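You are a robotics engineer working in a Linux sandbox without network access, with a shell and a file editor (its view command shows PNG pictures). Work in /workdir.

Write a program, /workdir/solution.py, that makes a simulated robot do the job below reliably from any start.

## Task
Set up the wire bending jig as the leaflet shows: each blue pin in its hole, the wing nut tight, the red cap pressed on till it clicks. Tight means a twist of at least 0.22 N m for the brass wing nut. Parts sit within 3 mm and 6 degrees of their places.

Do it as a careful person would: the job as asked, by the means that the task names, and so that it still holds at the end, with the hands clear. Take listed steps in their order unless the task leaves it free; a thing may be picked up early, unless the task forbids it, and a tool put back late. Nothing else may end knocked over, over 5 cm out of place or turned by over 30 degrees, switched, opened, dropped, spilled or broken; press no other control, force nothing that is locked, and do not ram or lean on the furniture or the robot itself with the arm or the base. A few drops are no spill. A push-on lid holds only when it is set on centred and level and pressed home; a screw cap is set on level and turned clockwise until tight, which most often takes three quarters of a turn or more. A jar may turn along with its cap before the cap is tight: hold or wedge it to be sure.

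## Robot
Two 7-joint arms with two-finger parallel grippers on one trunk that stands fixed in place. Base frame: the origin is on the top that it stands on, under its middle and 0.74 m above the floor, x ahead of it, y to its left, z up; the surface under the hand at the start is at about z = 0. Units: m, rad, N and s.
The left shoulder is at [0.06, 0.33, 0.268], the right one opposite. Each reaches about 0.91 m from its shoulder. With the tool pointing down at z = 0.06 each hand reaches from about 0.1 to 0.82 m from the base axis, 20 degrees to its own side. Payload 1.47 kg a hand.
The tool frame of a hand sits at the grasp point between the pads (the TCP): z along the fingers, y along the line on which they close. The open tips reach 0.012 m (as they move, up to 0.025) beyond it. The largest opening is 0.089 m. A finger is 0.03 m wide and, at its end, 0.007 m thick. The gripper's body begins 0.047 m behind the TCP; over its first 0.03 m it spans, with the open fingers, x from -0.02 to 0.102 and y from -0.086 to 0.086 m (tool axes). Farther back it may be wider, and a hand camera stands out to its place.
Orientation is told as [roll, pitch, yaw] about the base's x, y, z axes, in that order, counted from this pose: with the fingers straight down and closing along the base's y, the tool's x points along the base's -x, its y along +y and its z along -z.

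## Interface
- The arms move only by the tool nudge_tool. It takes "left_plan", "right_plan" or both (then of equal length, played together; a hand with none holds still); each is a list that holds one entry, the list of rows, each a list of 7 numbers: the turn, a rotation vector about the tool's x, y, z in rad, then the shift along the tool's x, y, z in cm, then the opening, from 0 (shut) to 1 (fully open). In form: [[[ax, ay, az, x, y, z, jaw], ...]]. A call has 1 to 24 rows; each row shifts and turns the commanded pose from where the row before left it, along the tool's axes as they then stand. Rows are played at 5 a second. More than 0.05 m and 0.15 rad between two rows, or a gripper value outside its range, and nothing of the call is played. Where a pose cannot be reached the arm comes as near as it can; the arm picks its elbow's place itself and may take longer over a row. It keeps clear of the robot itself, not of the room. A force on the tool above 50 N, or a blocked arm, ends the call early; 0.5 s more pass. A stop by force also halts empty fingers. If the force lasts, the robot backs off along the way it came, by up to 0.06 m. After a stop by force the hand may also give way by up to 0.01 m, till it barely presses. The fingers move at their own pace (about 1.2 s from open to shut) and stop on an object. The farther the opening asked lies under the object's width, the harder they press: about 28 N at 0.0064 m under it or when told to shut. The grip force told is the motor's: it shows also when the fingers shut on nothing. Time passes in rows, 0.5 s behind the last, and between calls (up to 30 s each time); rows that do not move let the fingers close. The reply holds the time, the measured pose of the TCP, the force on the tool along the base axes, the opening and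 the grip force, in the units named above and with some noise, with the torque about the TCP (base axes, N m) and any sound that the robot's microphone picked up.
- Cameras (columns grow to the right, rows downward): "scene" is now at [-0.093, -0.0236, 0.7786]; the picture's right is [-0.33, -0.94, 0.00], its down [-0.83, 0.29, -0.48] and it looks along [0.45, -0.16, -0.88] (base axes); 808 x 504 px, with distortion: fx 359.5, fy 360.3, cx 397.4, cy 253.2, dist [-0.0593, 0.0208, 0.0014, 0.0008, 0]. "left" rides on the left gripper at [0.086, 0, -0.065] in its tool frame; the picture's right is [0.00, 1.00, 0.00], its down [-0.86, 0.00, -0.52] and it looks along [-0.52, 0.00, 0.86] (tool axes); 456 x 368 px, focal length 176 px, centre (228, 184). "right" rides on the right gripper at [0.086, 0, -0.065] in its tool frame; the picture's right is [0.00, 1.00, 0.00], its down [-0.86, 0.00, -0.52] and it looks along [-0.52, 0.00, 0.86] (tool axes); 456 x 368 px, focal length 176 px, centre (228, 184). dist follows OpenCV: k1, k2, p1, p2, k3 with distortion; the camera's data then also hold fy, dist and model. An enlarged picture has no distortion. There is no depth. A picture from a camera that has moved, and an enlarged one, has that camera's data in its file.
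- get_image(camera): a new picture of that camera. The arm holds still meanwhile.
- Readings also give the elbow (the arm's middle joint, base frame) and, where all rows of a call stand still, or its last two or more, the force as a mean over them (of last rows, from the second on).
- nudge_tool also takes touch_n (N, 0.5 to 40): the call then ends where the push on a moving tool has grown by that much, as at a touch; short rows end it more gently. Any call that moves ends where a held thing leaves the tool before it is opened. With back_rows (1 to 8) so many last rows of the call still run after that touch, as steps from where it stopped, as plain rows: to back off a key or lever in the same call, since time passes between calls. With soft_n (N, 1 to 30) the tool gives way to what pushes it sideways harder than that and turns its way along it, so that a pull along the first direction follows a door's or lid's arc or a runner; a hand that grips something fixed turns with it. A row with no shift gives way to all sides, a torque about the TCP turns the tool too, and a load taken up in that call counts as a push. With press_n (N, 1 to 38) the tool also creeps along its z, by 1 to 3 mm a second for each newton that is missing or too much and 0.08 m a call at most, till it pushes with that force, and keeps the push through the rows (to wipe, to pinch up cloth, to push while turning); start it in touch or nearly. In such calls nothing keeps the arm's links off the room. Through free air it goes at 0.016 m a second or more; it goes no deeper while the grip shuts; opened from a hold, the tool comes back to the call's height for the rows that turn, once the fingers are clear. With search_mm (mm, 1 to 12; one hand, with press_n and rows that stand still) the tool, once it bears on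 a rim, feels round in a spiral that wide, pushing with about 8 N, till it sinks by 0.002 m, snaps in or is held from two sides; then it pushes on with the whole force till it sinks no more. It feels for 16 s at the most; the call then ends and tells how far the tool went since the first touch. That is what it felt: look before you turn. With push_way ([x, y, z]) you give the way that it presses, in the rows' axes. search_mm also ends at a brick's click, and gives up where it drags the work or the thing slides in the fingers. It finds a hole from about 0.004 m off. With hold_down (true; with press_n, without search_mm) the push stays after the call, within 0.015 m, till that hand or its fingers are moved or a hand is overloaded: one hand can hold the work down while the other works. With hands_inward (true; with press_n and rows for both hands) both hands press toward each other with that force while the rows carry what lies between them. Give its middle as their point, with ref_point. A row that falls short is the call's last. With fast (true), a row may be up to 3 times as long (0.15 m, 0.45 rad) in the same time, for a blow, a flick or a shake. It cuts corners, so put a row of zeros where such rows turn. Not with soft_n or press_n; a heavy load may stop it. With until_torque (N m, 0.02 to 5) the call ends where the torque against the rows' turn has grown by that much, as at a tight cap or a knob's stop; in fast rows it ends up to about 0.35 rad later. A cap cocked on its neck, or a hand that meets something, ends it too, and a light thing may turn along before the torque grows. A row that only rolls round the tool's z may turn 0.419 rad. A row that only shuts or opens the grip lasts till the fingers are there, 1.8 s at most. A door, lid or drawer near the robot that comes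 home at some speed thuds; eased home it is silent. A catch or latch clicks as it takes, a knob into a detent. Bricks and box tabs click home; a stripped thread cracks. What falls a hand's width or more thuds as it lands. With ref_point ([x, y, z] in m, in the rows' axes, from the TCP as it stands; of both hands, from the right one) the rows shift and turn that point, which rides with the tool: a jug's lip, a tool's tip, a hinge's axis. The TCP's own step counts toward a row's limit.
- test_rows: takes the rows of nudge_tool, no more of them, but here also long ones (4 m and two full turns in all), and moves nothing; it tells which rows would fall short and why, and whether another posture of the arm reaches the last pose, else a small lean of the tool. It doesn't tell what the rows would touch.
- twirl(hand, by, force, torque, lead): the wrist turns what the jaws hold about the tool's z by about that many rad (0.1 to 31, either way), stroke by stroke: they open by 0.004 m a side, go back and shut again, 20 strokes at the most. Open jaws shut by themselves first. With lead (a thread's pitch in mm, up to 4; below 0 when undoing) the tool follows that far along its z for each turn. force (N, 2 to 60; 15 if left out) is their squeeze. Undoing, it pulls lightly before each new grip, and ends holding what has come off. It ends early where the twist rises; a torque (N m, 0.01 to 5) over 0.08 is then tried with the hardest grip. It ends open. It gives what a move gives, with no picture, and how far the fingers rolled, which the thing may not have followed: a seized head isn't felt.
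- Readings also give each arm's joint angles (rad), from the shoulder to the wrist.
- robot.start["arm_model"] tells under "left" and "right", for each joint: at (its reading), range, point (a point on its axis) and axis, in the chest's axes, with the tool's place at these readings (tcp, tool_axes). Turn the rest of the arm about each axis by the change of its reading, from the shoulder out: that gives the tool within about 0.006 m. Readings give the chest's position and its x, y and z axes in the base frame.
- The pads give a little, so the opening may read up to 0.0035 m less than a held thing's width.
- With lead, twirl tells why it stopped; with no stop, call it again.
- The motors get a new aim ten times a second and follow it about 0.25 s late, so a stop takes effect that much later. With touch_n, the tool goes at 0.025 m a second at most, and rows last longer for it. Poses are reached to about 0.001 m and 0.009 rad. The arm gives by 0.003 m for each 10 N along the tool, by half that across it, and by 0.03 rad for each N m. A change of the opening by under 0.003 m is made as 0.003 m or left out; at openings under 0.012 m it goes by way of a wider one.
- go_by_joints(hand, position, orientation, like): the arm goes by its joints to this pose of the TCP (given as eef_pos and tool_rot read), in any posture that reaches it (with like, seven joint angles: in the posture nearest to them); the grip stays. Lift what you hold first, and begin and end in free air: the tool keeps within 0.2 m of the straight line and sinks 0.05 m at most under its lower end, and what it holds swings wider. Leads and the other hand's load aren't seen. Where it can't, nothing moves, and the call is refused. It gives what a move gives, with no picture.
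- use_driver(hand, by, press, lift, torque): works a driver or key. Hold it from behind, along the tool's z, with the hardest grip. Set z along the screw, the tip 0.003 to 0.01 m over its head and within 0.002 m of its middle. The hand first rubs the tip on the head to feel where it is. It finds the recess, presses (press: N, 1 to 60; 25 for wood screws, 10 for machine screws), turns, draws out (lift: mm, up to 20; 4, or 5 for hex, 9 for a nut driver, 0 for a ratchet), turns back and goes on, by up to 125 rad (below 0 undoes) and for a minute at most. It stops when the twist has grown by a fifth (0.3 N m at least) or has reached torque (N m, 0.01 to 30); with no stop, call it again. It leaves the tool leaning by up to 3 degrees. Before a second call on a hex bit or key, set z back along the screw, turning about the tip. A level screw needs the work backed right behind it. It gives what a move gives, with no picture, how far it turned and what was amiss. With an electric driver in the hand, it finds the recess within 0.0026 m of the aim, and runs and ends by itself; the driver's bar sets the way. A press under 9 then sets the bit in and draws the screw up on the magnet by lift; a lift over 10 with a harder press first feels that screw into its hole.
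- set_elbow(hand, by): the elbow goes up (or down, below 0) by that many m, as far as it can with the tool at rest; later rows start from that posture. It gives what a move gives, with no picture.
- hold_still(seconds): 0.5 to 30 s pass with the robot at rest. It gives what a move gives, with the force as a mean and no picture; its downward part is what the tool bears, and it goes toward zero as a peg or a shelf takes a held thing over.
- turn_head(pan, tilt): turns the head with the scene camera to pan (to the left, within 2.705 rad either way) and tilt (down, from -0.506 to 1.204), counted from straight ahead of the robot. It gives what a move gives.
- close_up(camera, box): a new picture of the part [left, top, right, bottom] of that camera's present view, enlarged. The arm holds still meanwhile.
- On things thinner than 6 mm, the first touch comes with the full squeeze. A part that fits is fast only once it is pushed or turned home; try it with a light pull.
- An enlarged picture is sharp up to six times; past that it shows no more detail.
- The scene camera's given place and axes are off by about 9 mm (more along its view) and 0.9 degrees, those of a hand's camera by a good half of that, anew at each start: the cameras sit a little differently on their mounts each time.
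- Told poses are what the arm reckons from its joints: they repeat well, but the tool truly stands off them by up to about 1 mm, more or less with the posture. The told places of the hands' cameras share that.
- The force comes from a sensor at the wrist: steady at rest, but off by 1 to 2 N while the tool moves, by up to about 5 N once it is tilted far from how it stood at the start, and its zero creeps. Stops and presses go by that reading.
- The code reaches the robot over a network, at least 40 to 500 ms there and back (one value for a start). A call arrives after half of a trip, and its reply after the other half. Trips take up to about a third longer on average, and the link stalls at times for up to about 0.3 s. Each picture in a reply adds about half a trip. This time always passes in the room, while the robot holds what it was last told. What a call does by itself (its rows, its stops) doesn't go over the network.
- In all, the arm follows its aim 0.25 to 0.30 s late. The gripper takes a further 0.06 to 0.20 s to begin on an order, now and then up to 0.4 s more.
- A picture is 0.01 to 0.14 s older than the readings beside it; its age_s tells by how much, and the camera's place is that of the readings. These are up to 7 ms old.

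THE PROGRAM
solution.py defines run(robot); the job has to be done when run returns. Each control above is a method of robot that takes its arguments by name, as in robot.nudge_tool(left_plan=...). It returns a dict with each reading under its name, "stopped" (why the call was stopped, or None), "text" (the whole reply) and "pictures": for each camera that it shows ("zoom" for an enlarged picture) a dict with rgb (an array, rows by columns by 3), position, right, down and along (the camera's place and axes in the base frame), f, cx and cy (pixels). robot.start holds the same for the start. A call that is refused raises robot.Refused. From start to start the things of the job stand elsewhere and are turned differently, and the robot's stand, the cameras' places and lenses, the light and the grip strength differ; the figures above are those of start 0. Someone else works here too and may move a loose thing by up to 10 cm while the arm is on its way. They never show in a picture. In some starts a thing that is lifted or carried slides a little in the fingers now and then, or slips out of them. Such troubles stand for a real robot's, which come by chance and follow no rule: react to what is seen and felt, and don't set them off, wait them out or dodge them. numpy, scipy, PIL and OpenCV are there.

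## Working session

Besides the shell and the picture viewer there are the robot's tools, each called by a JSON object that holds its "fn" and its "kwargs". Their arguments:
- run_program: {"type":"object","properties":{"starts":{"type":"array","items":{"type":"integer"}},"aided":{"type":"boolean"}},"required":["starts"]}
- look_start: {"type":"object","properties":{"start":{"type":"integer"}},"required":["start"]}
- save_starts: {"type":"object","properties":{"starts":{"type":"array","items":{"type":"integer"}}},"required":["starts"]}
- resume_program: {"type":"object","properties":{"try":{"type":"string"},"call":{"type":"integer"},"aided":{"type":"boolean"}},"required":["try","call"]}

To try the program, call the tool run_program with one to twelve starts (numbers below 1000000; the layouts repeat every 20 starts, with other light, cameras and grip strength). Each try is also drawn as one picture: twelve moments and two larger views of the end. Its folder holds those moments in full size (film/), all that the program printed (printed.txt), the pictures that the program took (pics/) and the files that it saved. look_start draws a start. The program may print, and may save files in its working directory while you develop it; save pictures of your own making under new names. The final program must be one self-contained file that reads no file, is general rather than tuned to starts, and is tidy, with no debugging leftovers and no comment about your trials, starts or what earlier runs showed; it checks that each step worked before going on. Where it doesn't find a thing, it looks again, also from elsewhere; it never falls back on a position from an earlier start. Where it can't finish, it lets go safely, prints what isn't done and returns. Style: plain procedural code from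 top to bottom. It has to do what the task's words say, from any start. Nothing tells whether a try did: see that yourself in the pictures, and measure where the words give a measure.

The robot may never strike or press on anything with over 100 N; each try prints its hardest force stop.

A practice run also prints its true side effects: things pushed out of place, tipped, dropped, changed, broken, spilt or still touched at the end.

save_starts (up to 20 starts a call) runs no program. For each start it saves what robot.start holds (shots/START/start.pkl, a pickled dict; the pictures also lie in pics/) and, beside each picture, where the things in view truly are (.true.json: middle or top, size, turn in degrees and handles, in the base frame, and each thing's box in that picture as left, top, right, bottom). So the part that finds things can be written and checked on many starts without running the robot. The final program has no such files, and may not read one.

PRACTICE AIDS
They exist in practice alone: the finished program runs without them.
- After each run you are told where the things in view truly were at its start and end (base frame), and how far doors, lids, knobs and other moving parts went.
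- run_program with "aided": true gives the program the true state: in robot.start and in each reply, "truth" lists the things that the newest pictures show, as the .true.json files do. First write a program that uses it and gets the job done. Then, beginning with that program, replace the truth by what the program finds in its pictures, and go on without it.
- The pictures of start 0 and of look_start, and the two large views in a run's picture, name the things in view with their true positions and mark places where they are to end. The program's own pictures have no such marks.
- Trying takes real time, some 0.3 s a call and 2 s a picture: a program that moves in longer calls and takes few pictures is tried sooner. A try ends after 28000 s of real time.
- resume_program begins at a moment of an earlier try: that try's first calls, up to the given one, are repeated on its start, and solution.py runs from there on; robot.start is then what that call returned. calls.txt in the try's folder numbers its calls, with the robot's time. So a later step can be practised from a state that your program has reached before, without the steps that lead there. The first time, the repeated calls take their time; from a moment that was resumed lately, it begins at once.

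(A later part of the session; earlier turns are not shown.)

```bash
cd /workdir; ls; wc -l src/*.py; cat src/s1_geom.py
```

```text
data
dev
pics
runs
shots
solution.py
src
start0
truth20.txt
  155 src/s1_geom.py
  144 src/s2_jig.py
  216 src/s3_pic.py
  135 src/s4_search.py
  166 src/s5_arm.py
  142 src/s6_move.py
  158 src/s7_look.py
   55 src/s8_survey.py
  160 src/s9_plan.py
 1331 total
"""Set up the wire bending jig as its leaflet shows, with either hand, one part at a time."""

from functools import lru_cache

import cv2
import numpy as np
from scipy.optimize import least_squares
from scipy.spatial import ConvexHull, cKDTree
from scipy.spatial.transform import Rotation

MM = 0.001
UP = np.array([0.0, 0.0, 1.0])
HANDS = ("left", "right")


# ---------------------------------------------------------------- poses (4 x 4, singly or in stacks)

def turn(vector):
    return Rotation.from_rotvec(vector).as_matrix()


def turn_of(matrix):
    return Rotation.from_matrix(matrix).as_rotvec()


def about(axis, angle):
    return turn(np.multiply.outer(angle, np.eye(3)["xyz".index(axis)]))


def pose(place=(0, 0, 0), axes=np.eye(3)):
    frame = np.zeros(np.broadcast_shapes(np.shape(place)[:-1], np.shape(axes)[:-2]) + (4, 4))
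    frame[..., :3, :3], frame[..., :3, 3], frame[..., 3, 3] = axes, place, 1
    return frame


def inverse(frame):
    return pose(-frame[:3, :3].T @ frame[:3, 3], frame[:3, :3].T)


def apply(frame, points):
    turned = np.asarray(points) @ np.swapaxes(frame[..., :3, :3], -1, -2)
    return turned + (frame[:3, 3] if frame.ndim == 2 else frame[:, None, :3, 3])


def shifted(frame, by):
    return pose(frame[..., :3, 3] + by, frame[..., :3, :3])


def length(vector):
    return np.linalg.norm(vector, axis=-1)


def unit(vector):
    return vector / np.maximum(length(vector), 1e-12)[..., None]


def apart(a, b):
    return length(a[..., :3, 3] - b[..., :3, 3])


def angle_between(a, b):
    return np.arccos(np.clip((unit(a) * unit(b)).sum(-1), -1, 1))


def ramp(values, low, high):
    return np.clip((values - low) / (high - low), 0, 1)


def grid(*ticks):
    return np.stack(np.meshgrid(*ticks, indexing="ij"), -1).reshape(-1, len(ticks)).astype(float)


def sphere_points(count):
    index = np.arange(count) + 0.5
    z, around = 1 - 2 * index / count, np.pi * (1 + 5 ** 0.5) * index
    return np.c_[np.sqrt(1 - z * z) * np.cos(around), np.sqrt(1 - z * z) * np.sin(around), z]


# ---------------------------------------------------------------- convex solids (sizes given in mm)

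def box(xs, ys, zs, bevel=0.0):
    corners = [grid(*[(a, b) if i == full else (a + bevel, b - bevel) for i, (a, b) in enumerate((xs, ys, zs))])
               for full in range(3)]
    return np.unique(np.vstack(corners), axis=0) * MM


def circle(radius, z, x=0.0, y=0.0, count=32):
    around = np.arange(count) * 2 * np.pi / count
    return np.c_[x + radius * np.cos(around), y + radius * np.sin(around), np.full(count, z)] * MM


def rod(radius, low, high, bevel=0.0, x=0.0, y=0.0):
    levels = [(radius - bevel, low), (radius, low + bevel), (radius, high - bevel), (radius - bevel, high)]
    return np.vstack([circle(r, z, x, y) for r, z in levels])


def faces(corners):
    return np.unique(ConvexHull(corners).equations.round(7), axis=0)


def skin(corners, spacing):
    """Points over the edges and face diagonals of a solid, about spacing (m) apart."""
    ends = np.unique(np.sort(ConvexHull(corners).simplices[:, [0, 1, 1, 2, 2, 0]].reshape(-1, 2)), axis=0)
    points = np.vstack([corners] + [np.linspace(a, b, int(length(b - a) / spacing) + 2) for a, b in corners[ends]])
    return points[np.unique(np.round(points * 2 / spacing), axis=0, return_index=True)[1]]


def ray_spans(planes, points, directions):
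    """Where each ray enters and leaves a solid, shrunk a trifle."""
    depth = points @ planes[:, :3].T + planes[:, 3] + 0.05 * MM
    rate = directions @ planes[:, :3].T
    reach = -depth / np.where(np.abs(rate) < 1e-9, 1e-9, rate)
    return np.where(rate <= -1e-9, reach, -9).max(1), np.where(rate > -1e-9, reach, 9).min(1)


def shape(solids, bores=(), plain=(), spacing=1.5):
    """Edge samples of a union of solids. A bore's rim is (radius, z, x, y, facing, solid);
    the solids listed in plain lack the part's paint."""
    rows = []
    for number, corners in enumerate(solids):
        hull = ConvexHull(corners)
        for face, others in enumerate(hull.neighbors):
            for opposite, other in enumerate(others):
                n1, n2 = hull.equations[face, :3], hull.equations[other, :3]
                if other < face or n1 @ n2 > 0.9999:
                    continue
                a, b = corners[np.delete(hull.simplices[face], opposite)]
                count = max(1, round(length(b - a) / (spacing * MM)))
                rows += [[*(a + (b - a) * (k + 0.5) / count), *unit(b - a), *n1, *n2,
                          n1 @ n2 < 0.8, number, length(b - a) / count] for k in range(count)]
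    for radius, z, x, y, facing, number in bores:
        for point in circle(radius, z, x, y, 20):
            along = unit(np.cross(UP, point - np.array([x, y, z]) * MM))
            rows.append([*point, *along, *(UP * facing), *(UP * facing), True, number, radius * MM * np.pi / 10])
    rows = np.array(rows, float)
    owner = rows[:, 13].astype(int)
    return dict(solids=solids, planes=[faces(corners) for corners in solids], plain=plain,
                at=rows[:, 0:3], along=rows[:, 3:6], n1=rows[:, 6:9], n2=rows[:, 9:12], sharp=rows[:, 12] > 0,
                owner=owner, length=rows[:, 14], painted=~np.isin(owner, plain),
                skin=np.vstack([skin(corners, 6 * MM) for corners in solids]), corners=np.vstack(solids),
                radius=length(np.vstack(solids)).max())


def visible_edges(model, eye):
    """The edge samples seen from eye, and which of them border on the background."""
    toward = unit(eye - model["at"])
    front1, front2 = (model["n1"] * toward).sum(1) > 0, (model["n2"] * toward).sum(1) > 0
    index = np.flatnonzero((front1 != front2) | (front1 & model["sharp"]))
    seen, outline = np.ones(len(index), bool), (front1 != front2)[index]
    for number, planes in enumerate(model["planes"] if len(model["planes"]) > 1 else []):
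        enter, leave = ray_spans(planes, model["at"][index], toward[index])
        hit = (enter < leave) & (model["owner"][index] != number)
        seen &= ~(hit & (leave > 0))
        outline &= ~hit
    return index[seen], outline[seen]
```

```bash
cd /workdir; cat src/s2_jig.py
```

```text
# ---------------------------------------------------------------- the jig, from the middle of the plate's top

def hole(row, column):
    """A place of the plate's grid as the leaflet shows it from above: rows from the back, columns from the left."""
    return np.array([60 - 30 * row, 90 - 30 * column, 0]) * MM


HOLE_RADIUS = 6.35 * MM
HOLES = np.array([hole(row, column) for row in range(5) for column in range(5) if (row, column) != (4, 1)])
BLANKS = np.array([hole(row + 0.5, column + 0.5) for row in range(4) for column in range(4)]
                  + [hole(row, 5) for row in range(5)])
STUD = hole(4, 1)
POST = np.array([50, -80, 0]) * MM
PLATE_TOP, BOARD_TOP = 36 * MM, 14 * MM
FIXTURES = [
    box((-80, 80), (-110, 110), (-22, 0)),                      # plate
    box((-170, 130), (-430, 430), (-36, -22)),                  # board
    rod(6, 0, 31, 1.2, 50, -80), rod(4, 0, 21, 0.5, -60, 60),   # post and stud
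    box((-67, -53), (-93, -67), (0, 22)),                       # cradle of the lever
    box((-96, -80), (-50, 50), (-22, -14)), box((80, 96), (-50, 50), (-22, -14)),
    box((-50, 50), (-122, 122), (-22, -14)),                    # cleats
    box((48, 82), (168, 402), (-22, -8)), box((-132, -98), (238, 302), (-22, -8)),
    box((-132, -98), (-247, -183), (-22, -8)),                  # racks
    box((40, 90), (-231, -221), (-22, -14)), box((40, 90), (-320, -310), (-22, -14)),   # rests of the lever
    box((360, 560), (-1100, 1100), (-36, 1500)),                # wall behind the bench
]
LABEL = box((-167, -147), (-51, 51), (-23, -22))
LEAFLET = shape([box((0, 4), (-210, 210), (0, 302))], spacing=5)


# ---------------------------------------------------------------- the parts

def ring(radius, height):
    rims = [(r, side * z, 0, 0, side, 0) for side in (1, -1) for r, z in ((7.2, height / 2), (6.35, height / 2 - 0.85))]
    return shape([rod(radius, -height / 2, height / 2, 0.5)], rims)


def wing(side):
    outline = [(5.3, -5.1), (17.2, 0), (20.1, 5.4), (20, 11.8), (16.2, 14.9), (12, 14), (9.9, 10), (6.3, 3.5)]
    return np.array([(side * x, y, z) for x, z in outline for y in (-1.8, 1.8)]) * MM


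def grip(axis, width, *patches, spare=10, cost=0.0):
    """A way to hold a part: the line the pads close on, its width there, the patches that the pads must all bear on
    and how much wider they open beforehand (mm)."""
    return dict(axis=unit(np.array(axis, float)), width=width * MM, opening=(width + spare) * MM,
                patches=[patch * MM for patch in patches], cost=cost)


def ticks(half, middle=0.0):
    return middle + np.linspace(-half, half, int(half) + 1)


def across(radius, half):
    return grip((0, 1, 0), 2 * radius, grid([0], [0], ticks(half)))


def by_faces(radius, height):
    rim = circle(radius, 0, count=24) / MM
    return grip((0, 0, 1), height, rim[rim[:, 0] > 3], rim[rim[:, 0] < -3], cost=1.0)


UPRIGHT, ON_SIDE, ON_FLANK = np.eye(3), about("y", np.pi / 2), about("x", np.pi / 2)
PARTS = {
    "block": dict(shape([box((-8.9, 8.9), (-23.8, 23.8), (-8.9, 8.9))] + [rod(6, -21, -8.9, 1.2, 0, y) for y in (-15, 15)],
                        plain=(1, 2)),
                  paint="yellow", symmetry="half", rests=(UPRIGHT, ON_SIDE),
                  grips=[grip((1, 0, 0), 18, *[grid([0], [y], ticks(8)) for y in (-8, 8)], spare=12),
                         grip((0, 1, 0), 48, *[grid([x], [0], ticks(8)) for x in (-3, 3)], spare=14, cost=0.5)]),
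    "lever": dict(shape([rod(14, -6, 6, 0.5, 143.5), box((18.5, 131.5), (-6, 6), (-5, 5.5)),
                         box((-21.5, 21.5), (-8.75, 8.75), (-6, 6), 2)],
                        [(7.2, 6 * side, 143.5, 0, side, 0) for side in (1, -1)], plain=(0, 1), spacing=2.5),
                  paint="red", symmetry="flat", rests=(UPRIGHT,),
                  grips=[grip((0, 1, 0), 12, *[grid([x], [0], ticks(5)) for x in (77, 93)], spare=14)]),
    "pin": dict(shape([rod(6, -20, 20, 1.5)]), paint="blue", symmetry="ends", rests=(UPRIGHT, ON_SIDE), grips=[across(6, 18.5)]),
    "black former": dict(ring(15, 16), paint="black", symmetry="ends", rests=(UPRIGHT, ON_SIDE), grips=[across(15, 7.5), by_faces(11, 16)]),
    "brass former": dict(ring(11, 16), paint="brass", symmetry="ends", rests=(UPRIGHT, ON_SIDE), grips=[across(11, 7.5), by_faces(9, 16)]),
    "collar": dict(ring(13, 10), paint="white", symmetry="ends", rests=(UPRIGHT, ON_SIDE), grips=[across(13, 4.5), by_faces(10, 10)]),
    "cap": dict(shape([np.vstack([circle(10, -8), circle(11, -7), circle(11, 6), circle(8, 8)])],
                      [(7.7, -8, 0, 0, -1, 0), (6.1, -6.4, 0, 0, -1, 0)]),
                paint="red", symmetry="round", rests=(UPRIGHT, ON_SIDE), grips=[across(11, 6.5), by_faces(8, 16)]),
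    "bar": dict(shape([box((-25.9, 25.9), (-9.9, 9.9), (-6.4, 6.4)), rod(6, -16.4, -6.4, 1.2, 16, 0)],
                      [(4.5, side * 6.4, -14, 0, side, 0) for side in (1, -1)], plain=(1,)),
                paint="green", symmetry="none", rests=(about("y", -0.26), ON_FLANK),
                grips=[grip((0, 1, 0), 20, *[grid([x], [0], ticks(6)) for x in (-8, 8)], spare=12),
                       grip((1, 0, 0), 52, *[grid([0], [y], ticks(6)) for y in (-3, 3)], spare=14, cost=0.5)]),
    "nut": dict(shape([rod(8.4, -6, 6, 0.5), wing(1), wing(-1)], [(5, side * 6, 0, 0, side, 0) for side in (1, -1)]),
                paint="brass", symmetry="half", rests=(UPRIGHT, ON_FLANK),
                grips=[grip((0, 1, 0), 17, grid([0], [0], ticks(5.5))),
                       grip((1, 0, 0), 40, grid([0], [-1.5, 1.5], ticks(3, 8.6)), spare=22),
                       grip((0, 0, 1), 12, grid([0], ticks(7), [0]), spare=22, cost=2.0)]),
}

# The leaflet's steps in their order: a name, the kind of part and its pose on the plate.
PIN_HOLES = [(0, 2), (1, 1), (1, 3), (2, 4), (3, 3)]
STEPS = [("yellow stop block", "block", pose(hole(1.5, 0) + 9 * MM * UP, about("z", np.pi / 2))),
         ("green clamp bar", "bar", pose(STUD + np.array([0, -14, 6.4]) * MM, about("z", -np.pi / 2))),
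         ("wing nut", "nut", pose(STUD + 18.8 * MM * UP)),
         *[(f"pin in row {row + 1}, column {column + 1}", "pin", pose(hole(row, column) + 4 * MM * UP)) for row, column in PIN_HOLES],
         ("far black former", "black former", pose(hole(1, 3) + 8 * MM * UP)),
         ("brass former", "brass former", pose(hole(2, 4) + 8 * MM * UP)),
         ("near black former", "black former", pose(hole(3, 3) + 8 * MM * UP)),
         ("white collar", "collar", pose(POST + 5 * MM * UP)),
         ("lever", "lever", pose(POST + np.array([-143.5, 0, 16]) * MM)),
         ("red cap", "cap", pose(POST + 30 * MM * UP))]


# ---------------------------------------------------------------- the gripper, in the tool's frame

WIDEST = 89 * MM
LENS = pose(np.array([86, 0, -64.5]) * MM, about("y", -0.5445) @ about("z", np.pi / 2))
BODY = [np.vstack([box((-20, 20), (-53, 53), (-100, -47)), box((-38, 38), (-38, 38), (-150, -110))]),
        box((-57, -20), (-30, 30), (-138, -95)), box((66, 102), (-16, 16), (-85, -47)),
        np.vstack([box((66, 90), (-14, 14), (-85, -75)), box((30, 45), (-14, 14), (-150, -125))]),
        circle(46, -150, count=10).tolist() + circle(46, -200, count=10).tolist()]


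def fingertip(opening):
    """How far the tips reach beyond the TCP."""
    return np.sqrt((55 * MM) ** 2 - (opening / 2 - 9 * MM) ** 2) - 30 * MM


def finger_solids(opening):
    """The two pads, then the links behind them."""
    inner, tip = opening / MM / 2, fingertip(opening) / MM
    bone = [(inner, tip - 46), (inner, tip - 12), (inner + 7, tip - 6), (inner + 16, tip - 16), (inner + 18, tip - 38), (inner + 33, tip - 58)]
    knuckle = [(inner + 5, tip - 46), (inner + 33, tip - 58), (51 + 0.8 * inner, -50 - 0.56 * inner), (35, -95), (10, -75)]
    solids = [box((-15, 15), (inner, inner + 7), (tip - 40, tip))]
    solids += [np.array([(x, y, z) for y, z in outline for x in (-half, half)]) * MM for outline, half in ((bone, 9), (knuckle, 14))]
    return [solid * [1, side, 1] for solid in solids for side in (1, -1)]


@lru_cache(None)
def gripper_points(*openings):
    """Points over the gripper at these openings, and the room (m) that each needs under it."""
    pads, links = [], [skin(np.array(solid), 14 * MM) for solid in BODY]
    for opening in openings:
        solids = finger_solids(opening)
        pads += [skin(solid, 7 * MM) for solid in solids[:2]]
        links += [skin(solid, 12 * MM) for solid in solids[2:]]
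    pads, links = np.vstack(pads), np.vstack(links)
    return np.vstack([pads, links]), np.r_[np.full(len(pads), 1.3 * MM), np.full(len(links), 3 * MM)]
```

```bash
cd /workdir; cat src/s5_arm.py src/s9_plan.py
```

```text
# ---------------------------------------------------------------- the room as a map of heights, a mm to the cell

MAP_CORNER = np.array([-0.2, -0.95])
MAP_CELLS = (1050, 1900)
SIDE_ROOMS = (2, 5, 10)
UNSEEN = [box((680, 860), (-950, 950), (0, 1500)), box((150, 680), (-800, 800), (0, 140))]


def stamp(heights, corners):
    """Raise the map to the top of a solid."""
    low = np.clip(((corners.min(0)[:2] - MAP_CORNER) / MM).astype(int), 0, MAP_CELLS)
    high = np.clip(((corners.max(0)[:2] - MAP_CORNER) / MM).astype(int) + 2, 0, MAP_CELLS)
    cells = grid(np.arange(low[0], high[0]), np.arange(low[1], high[1]), [0]) * MM + np.r_[MAP_CORNER, 0]
    enter, leave = ray_spans(faces(corners), cells, UP[None])
    patch = heights[low[0]:high[0], low[1]:high[1]]
    np.maximum(patch, np.where(enter < leave, leave, 0).reshape(patch.shape), out=patch)


def height_at(heights, points):
    cells = ((points[..., :2] - MAP_CORNER) / MM + 0.5).astype(int)
    return heights[cells[..., 0].clip(0, MAP_CELLS[0] - 1), cells[..., 1].clip(0, MAP_CELLS[1] - 1)]


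def disc(radius):
    return cv2.getStructuringElement(cv2.MORPH_ELLIPSE, (2 * radius + 1,) * 2)


def solids_of(job, without=None):
    """The solids of every known part but one."""
    return [apply(part["frame"], corners) for part in job["parts"] if part is not without and part["frame"] is not None
            for corners in PARTS[part["kind"]]["solids"]]


def heights_of(job, without=None):
    heights = job["ground"].copy()
    for corners in solids_of(job, without):
        stamp(heights, corners)
    return heights


def room_of(job, without=None):
    """The map as it is, widened by each of SIDE_ROOMS, and widened by the radius of an arm."""
    heights = heights_of(job, without)
    near = np.dstack([cv2.dilate(heights, disc(side)) for side in SIDE_ROOMS])
    wide = cv2.resize(cv2.dilate(near[::10, ::10, -1], disc(5)), MAP_CELLS[::-1], interpolation=cv2.INTER_NEAREST)
    return dict(bare=heights, near=near, wide=wide)


def headroom(heights, frames, points, needs=0.0):
    """For each frame, the least height of its points over the map."""
    placed = apply(frames, points)
    return (placed[..., 2] - height_at(heights, placed) - needs).min(-1)


# ---------------------------------------------------------------- the arms

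DOWNWARD = np.diag([-1.0, 1.0, -1.0])
MAST = (np.array([[0.0, 0.0, 0.0]]), np.array([[-0.06, 0.0, 0.8]]), np.array([0.06]))
LINK_RADII = np.array([0.06, 0.06, 0.06, 0.055, 0.06, 0.055, 0.055, 0.05, 0.045])
PARKING = np.array([1.1, -0.25, -2.8, 1.75, 0.0, 1.2, 0.0])


def facing(yaw, pitch=0.0):
    """The tool's axes with its camera on the side that yaw points away from, raised by pitch."""
    return about("z", yaw) @ about("y", pitch) @ DOWNWARD


def arm_of(start, hand):
    model, chest = start["arm_model"][hand], pose(start["chest position"], np.array(start["chest axes"]).T)
    axes = unit(np.array(model["axis"]) @ chest[:3, :3].T)
    return dict(hand=hand, at=np.array(model["at"]), limits=np.array(model["range"]), points=apply(chest, model["point"]),
                axes=axes, crosses=np.cross(np.eye(3), axes[:, None]),
                tool=chest @ pose(model["tcp"], np.array(model["tool_axes"]).T))


def chain(arm, angles):
    """For rows of joint angles: the tool's poses, and a point on each joint's axis with its direction."""
    change = (angles - arm["at"])[..., None, None]
    turns = np.eye(3) + np.sin(change) * arm["crosses"] + (1 - np.cos(change)) * (arm["crosses"] @ arm["crosses"])
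    turned, offset, points, axes = np.tile(np.eye(3), (len(angles), 1, 1)), 0, [], []
    for joint in range(7):
        points.append(turned @ arm["points"][joint] + offset)
        axes.append(turned @ arm["axes"][joint])
        turned = turned @ turns[:, joint]
        offset = points[-1] - turned @ arm["points"][joint]
    return pose(offset, turned) @ arm["tool"], np.stack(points, 1), np.stack(axes, 1)


def plain_posture(arm, tools):
    """A first guess of the joint angles: the elbow up, the arm turned toward the wrist."""
    wrists = tools[:, :3, 3] - 0.25 * tools[:, :3, 2] - arm["points"][0]
    angles = np.tile([0.0, -0.2, 0.0, 2.1, 0.0, 1.1, 0.0], (len(tools), 1))
    angles[:, 0] = np.arctan2(wrists[:, 1], wrists[:, 0]) * arm["axes"][0, 2]
    reached, _, axes = chain(arm, angles)
    angles[:, 6] = np.arctan2((np.cross(reached[:, :3, 1], tools[:, :3, 1]) * axes[:, 6]).sum(1),
                              (reached[:, :3, 1] * tools[:, :3, 1]).sum(1))
    return angles


def solve(arm, tools, near=None):
    """Joint angles for a stack of tool poses, and which of them reach their pose well within the joints' ranges."""
    angles = plain_posture(arm, tools) if near is None else np.tile(near, (len(tools), 1))
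    damping = np.diag([1, 1, 4, 1, 2, 1, 1]) * 2e-4
    for _ in range(16):
        reached, points, axes = chain(arm, angles)
        miss = np.c_[tools[:, :3, 3] - reached[:, :3, 3], 0.3 * turn_of(tools[:, :3, :3] @ np.swapaxes(reached[:, :3, :3], 1, 2))]
        slopes = np.concatenate([np.cross(axes, reached[:, None, :3, 3] - points), 0.3 * axes], 2)
        step = np.linalg.solve(slopes @ np.swapaxes(slopes, 1, 2) + damping, slopes @ miss[..., None])[..., 0]
        angles = angles + step / np.maximum(np.abs(step).max(1, keepdims=True) / 0.4, 1)
    if near is None:
        angles[:, 6] = (angles[:, 6] + np.pi) % (2 * np.pi) - np.pi
    slack = np.minimum(angles - arm["limits"][:, 0], arm["limits"][:, 1] - angles).min(1)
    return angles, (length(miss) < MM) & (slack > 0.08)


def skeleton(arm, angles):
    """The tool's poses and the ends of the arm's links, from its foot to its flange."""
    tools, points, axes = chain(arm, angles)
    bend = points[:, 4] + axes[:, 4] * ((points[:, 3] - points[:, 4]) * axes[:, 4]).sum(1, keepdims=True)
    upward, aside = points[:, 2] - points[:, 0], points[:, 0] + 0.075 * axes[:, 1] * arm["axes"][0, 2]
    ends = [points[:, 0] * [1, 1, 0], points[:, 0], aside, aside + 0.4 * upward, points[:, 0] + 0.7 * upward, points[:, 3], bend, points[:, 4],
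            tools[:, :3, 3] - 0.27 * tools[:, :3, 2], tools[:, :3, 3] - 0.17 * tools[:, :3, 2]]
    return tools, np.stack(ends, 1)


def gaps(points, starts, ends, radii):
    """Distances from points (..., n, 3) to the nearest of some capsules (..., m, 3)."""
    spans, offsets = (ends - starts)[..., None, :, :], points[..., None, :] - starts[..., None, :, :]
    share = np.clip((offsets * spans).sum(-1) / (spans * spans).sum(-1), 0, 1)
    return (length(offsets - share[..., None] * spans) - radii).min(-1)


def arm_room(job, hand, angles, room):
    """For rows of joint angles, how far the arm keeps off the room, itself and the parked other arm."""
    other = job[other_hand(hand)]
    tools, ends = skeleton(job[hand], angles)
    parked = skeleton(other, PARKING[None])[1][0]
    starts, stops, radii = np.vstack([parked[:-1], MAST[0]]), np.vstack([parked[1:], MAST[1]]), np.r_[LINK_RADII, MAST[2]]
    links = np.concatenate([ends[:, 5:], (ends[:, 4:-1] + ends[:, 5:]) / 2], 1)
    girths = np.tile(LINK_RADII[4:], 2)
    gripper = apply(tools, gripper_points(0.02, WIDEST)[0][::16])
    own = ends[:, :5], ends[:, 1:6], LINK_RADII[:5]
    return np.min([(links[..., 2] - height_at(room["wide"], links) - girths).min(1),
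                   (gaps(links, starts, stops, radii) - girths).min(1), gaps(gripper, starts, stops, radii).min(1),
                   gaps(gripper, *own).min(1), (gaps(ends[:, 7:], *own) - LINK_RADII[6:]).min(1)], axis=0)


def other_hand(hand):
    return HANDS[1 - HANDS.index(hand)]


def reach_costs(job, hand, tools, room):
    """How awkward each tool pose is for the hand, there and a little above (infinite if out of reach), and its angles."""
    costs = np.zeros(len(tools))
    for lift in (0.07, 0.0):
        angles, reached = solve(job[hand], shifted(tools, lift * UP))
        spare = arm_room(job, hand, angles, room)
        costs += np.where(reached & (spare > 0.008), 2 * ramp(spare, 0.05, 0.008), np.inf)
    costs += 1.5 * ramp(np.abs(angles[:, 5]), 0.35, 0.1) + ramp(np.abs(angles[:, 6]), 2.4, 3.0) + 0.3 * np.abs(angles[:, 4])
    costs += 1.5 * ramp(length(tools[:, :2, 3] - job[hand]["points"][0, :2]), 0.45, 0.85)
    for who, tool in job["refused"]:
        alike = (apart(tools, tool) < 0.1) & (length(turn_of(tools[:, :3, :3] @ tool[:3, :3].T)) < 0.5)
        costs += 4 * alike * (who == hand)
    return costs, angles


# ---------------------------------------------------------------- choosing how to move a part

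STEEPEST = np.radians(66)


def holds_of(grip, symmetry):
    """The ways to apply a grip: tool poses in the part's frame, their costs, and the tool's attitudes with each one's number."""
    if "holds" not in grip:
        middle = np.vstack(grip["patches"]).mean(0)
        side = UP if abs(grip["axis"][2]) < 0.5 else np.eye(3)[1]
        level = np.array([np.cross(grip["axis"], side), grip["axis"], side]).T
        spun = symmetry in ("round", "ends") and grip["axis"][2] == 0
        pitches = [0.0] if symmetry in ("round", "ends") and not spun else np.radians(np.arange(0, 360, 7.5))
        attitudes = np.concatenate([level @ about("z", flip) @ about("y", np.array(pitches)) for flip in (0, np.pi)[:2 - spun]])
        offsets = grid(np.arange(-24, 25, 4), [0], np.arange(-12, 15, 1.5)) * MM - fingertip(grip["width"]) * UP
        numbers = np.repeat(np.arange(len(attitudes)), len(offsets))
        tools = pose(middle, attitudes[numbers]) @ pose(np.tile(offsets, (len(attitudes), 1)))
        costs = np.full(len(tools), grip["cost"])
        for patch in grip["patches"]:
            local = (patch - tools[:, None, :3, 3]) @ tools[:, :3, :3]
            inset = np.minimum(15 * MM - np.abs(local[..., 0]), fingertip(grip["width"]) - local[..., 2])
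            covered = ramp(inset, 0, MM).sum(1)
            costs += np.where(covered > 1.9, 2 * ramp(covered, min(8, len(patch)), 2) + ramp(inset.max(1), 5 * MM, MM), np.inf) / len(grip["patches"])
        costs += 40 * np.abs(np.tile(offsets[:, 0], len(attitudes)))
        keep = np.isfinite(costs)
        grip["holds"] = dict(tools=tools[keep], costs=costs[keep], attitudes=pose(middle, attitudes), numbers=numbers[keep])
    return grip["holds"]


def equals(model, frame, flips=False):
    """The poses in which a part looks the same as at frame, those end over end only if asked."""
    count = {"round": 24, "ends": 24, "half": 2}.get(model["symmetry"], 1)
    frames = frame @ pose(axes=about("z", np.arange(count) * 2 * np.pi / count))
    return np.concatenate([frames, frames @ pose(axes=about("x", np.pi))]) if flips and model["symmetry"] == "ends" else frames


def squared_up(model, frame):
    """A round part's pose spun so that its y axis is level; a part that all but stands upright is taken to do so."""
    axes = frame[:3, :3]
    if model["symmetry"] == "ends" and axes[2, 2] < 0:
        axes = axes @ about("x", np.pi)
    if model["symmetry"] in ("round", "ends"):
        level = unit(np.cross(UP, axes[:, 2]))
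        axes = np.array([np.cross(level, axes[:, 2]), level, axes[:, 2]]).T if level.any() else axes
    if axes[2, 2] > np.cos(0.04):
        axes = turn(np.cross(axes[:, 2], UP)) @ axes
    return pose(frame[:3, 3], axes)


def tilt_costs(grip, tools):
    """Leaning costs; the fingers come straight down, so the line they close on has to be nearly level."""
    lean, roll = angle_between(tools[..., :3, 2], -UP), np.abs(tools[..., 2, 1])
    level = roll < (grip["opening"] - grip["width"] - 4 * MM) / (32 * MM)
    return np.where((lean < STEEPEST) & level, 0.3 * lean + 0.8 * lean ** 2 + 3 * roll, np.inf)


def clearance_costs(room, tools, points, needs):
    placed = apply(tools, points)
    spare = (placed[..., 2:] - height_at(room["near"], placed) - needs[:, None]).min(1)
    return np.where(spare[:, 0] > 0, 0.6 * ramp(spare[:, 0], 2 * MM, 0) + (spare[:, 1:] < 0) @ [1.0, 0.4], np.inf)


def rough_costs(job, hand, grip, holds, ends, room, limit):
    """For either end of a move, each hold and each pose of the part there: a cost that is mostly under the exact one."""
    points, needs = gripper_points(grip["width"], grip["opening"])
    few = np.union1d(ConvexHull(points).vertices[::3], np.flatnonzero(points[:, 2] > points[:, 2].max() - 0.1 * MM)[::4])
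    attitudes = [frames @ holds["attitudes"][:, None] @ pose(-0.022 * UP) for frames in ends]
    costs = [tilt_costs(grip, tools) for tools in attitudes]
    for end in (0, 1):
        fine = costs[end] + costs[1 - end].min(1, keepdims=True) + holds["costs"].min() < limit
        costs[end][~fine] = np.inf
        if fine.any():
            costs[end][fine] += reach_costs(job, hand, attitudes[end][fine], room)[0]
    costs = [cost[holds["numbers"]] for cost in costs]
    for end in (0, 1):
        fine = costs[end] + (costs[1 - end].min(1) + holds["costs"])[:, None] < limit
        costs[end][~fine] = np.inf
        for rows, columns in zip(*(np.array_split(index, fine.sum() // 10000 + 1) for index in np.nonzero(fine))):
            costs[end][rows, columns] += clearance_costs(room, ends[end][columns] @ holds["tools"][rows], points[few], needs[few])
    return costs


def best_hold(job, hand, grip, holds, ends, room, limit):
    """The cheapest hold, if under limit, that suits one of the part's poses at either end of a move.
    Rough costs are replaced by exact ones for as long as they promise better."""
    costs = rough_costs(job, hand, grip, holds, ends, room, limit)
    exact, best = [np.zeros(cost.shape, bool) for cost in costs], None
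    for _ in range(50):
        totals = holds["costs"] + costs[0].min(1) + costs[1].min(1)
        rows = np.argsort(totals)[:50]
        rows = rows[totals[rows] < limit]
        if not len(rows):
            break
        choices = [cost[rows].argmin(1) for cost in costs]
        for frames, cost, known, columns in zip(ends, costs, exact, choices):
            fresh = rows[~known[rows, columns]], columns[~known[rows, columns]]
            if len(fresh[0]):
                tools = frames[fresh[1]] @ holds["tools"][fresh[0]]
                cost[fresh] = (tilt_costs(grip, tools) + reach_costs(job, hand, tools, room)[0]
                               + clearance_costs(room, tools, *gripper_points(grip["width"], grip["opening"])))
                known[fresh] = True
        sums = holds["costs"][rows] + costs[0][rows, choices[0]] + costs[1][rows, choices[1]]
        k = sums.argmin()
        if sums[k] < limit:
            best = dict(cost=sums[k], hand=hand, grip=grip, tool=holds["tools"][rows[k]],
                        source=ends[0][choices[0][k]], target=ends[1][choices[1][k]])
            limit = sums[k] - 0.2
    return best


def best_move(job, part, targets, room, limit, for_screwing=False):
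    """The cheapest way, if under limit, to take a part to one of targets; for screwing it must be held along its axis."""
    model, best = PARTS[part["kind"]], None
    ends = equals(model, part["frame"]), targets
    for hand in sorted(HANDS, key=lambda hand: length(job[hand]["points"][0] - part["frame"][:3, 3])):
        for grip in model["grips"][:1 if for_screwing else None]:
            holds = holds_of(grip, model["symmetry"])
            if for_screwing:
                centred = (holds["tools"][:, 2, 2] < -0.9999) & (length(holds["tools"][:, :2, 3]) < 0.1 * MM)
                holds = dict(holds, costs=np.where(centred, holds["costs"], np.inf))
            best = best_hold(job, hand, grip, holds, ends, room, best["cost"] - 0.2 if best else limit) or best
    return best


def free_spots(job, part):
    """A clear spot of the board on either side of the plate."""
    clear = np.abs(heights_of(job, part) - BOARD_TOP) < MM
    spots = []
    for side in (1, -1):
        places = apply(job["plate"], grid(np.arange(-130, 21, 10), side * np.arange(150, 380, 10), [-22]) * MM)
        space = height_at(cv2.distanceTransform(clear.astype(np.uint8), cv2.DIST_L2, 5), places) * MM
        spots.append(places[np.argmax(np.minimum(space, 0.06) - 0.1 * length(places - apply(job["plate"], [0, side * 0.19, 0])))])
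    return spots


def resting_poses(job, part, rest):
    """The poses in which a part can lie in that attitude on a free spot of the board."""
    model = PARTS[part["kind"]]
    corners = model["corners"] @ rest.T
    lying = pose(-np.r_[(corners.min(0) + corners.max(0))[:2] / 2, corners[:, 2].min()], rest)
    yaws = [0.0] if model["symmetry"] in ("round", "ends") and rest is UPRIGHT else np.radians(np.arange(0, 360, 30))
    frames = np.concatenate([equals(model, pose(spot, about("z", yaw)) @ lying, True) for spot in free_spots(job, part) for yaw in yaws])
    return frames[headroom(heights_of(job, part), frames, model["skin"]) > -MM]


def plan_move(job, part, place):
    """The best next move of a part: to its place on the plate, or else to the board, where it is easier to take."""
    model, room = PARTS[part["kind"]], room_of(job, part)
    for limit in (1.2, 2.5, 4, 6, 9, 20):
        move = best_move(job, part, equals(model, job["plate"] @ place, True), room, limit, part["kind"] == "nut")
        if move:
            return dict(move, rest=None)
        for rank, rest in enumerate(model["rests"]):
            spare = limit - 2.5 - 4 * rank
            move = rank < part["rest"] and spare > 0 and best_move(job, part, resting_poses(job, part, rest), room, spare)
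            if move:
                return dict(move, rest=rank)
    return None
```

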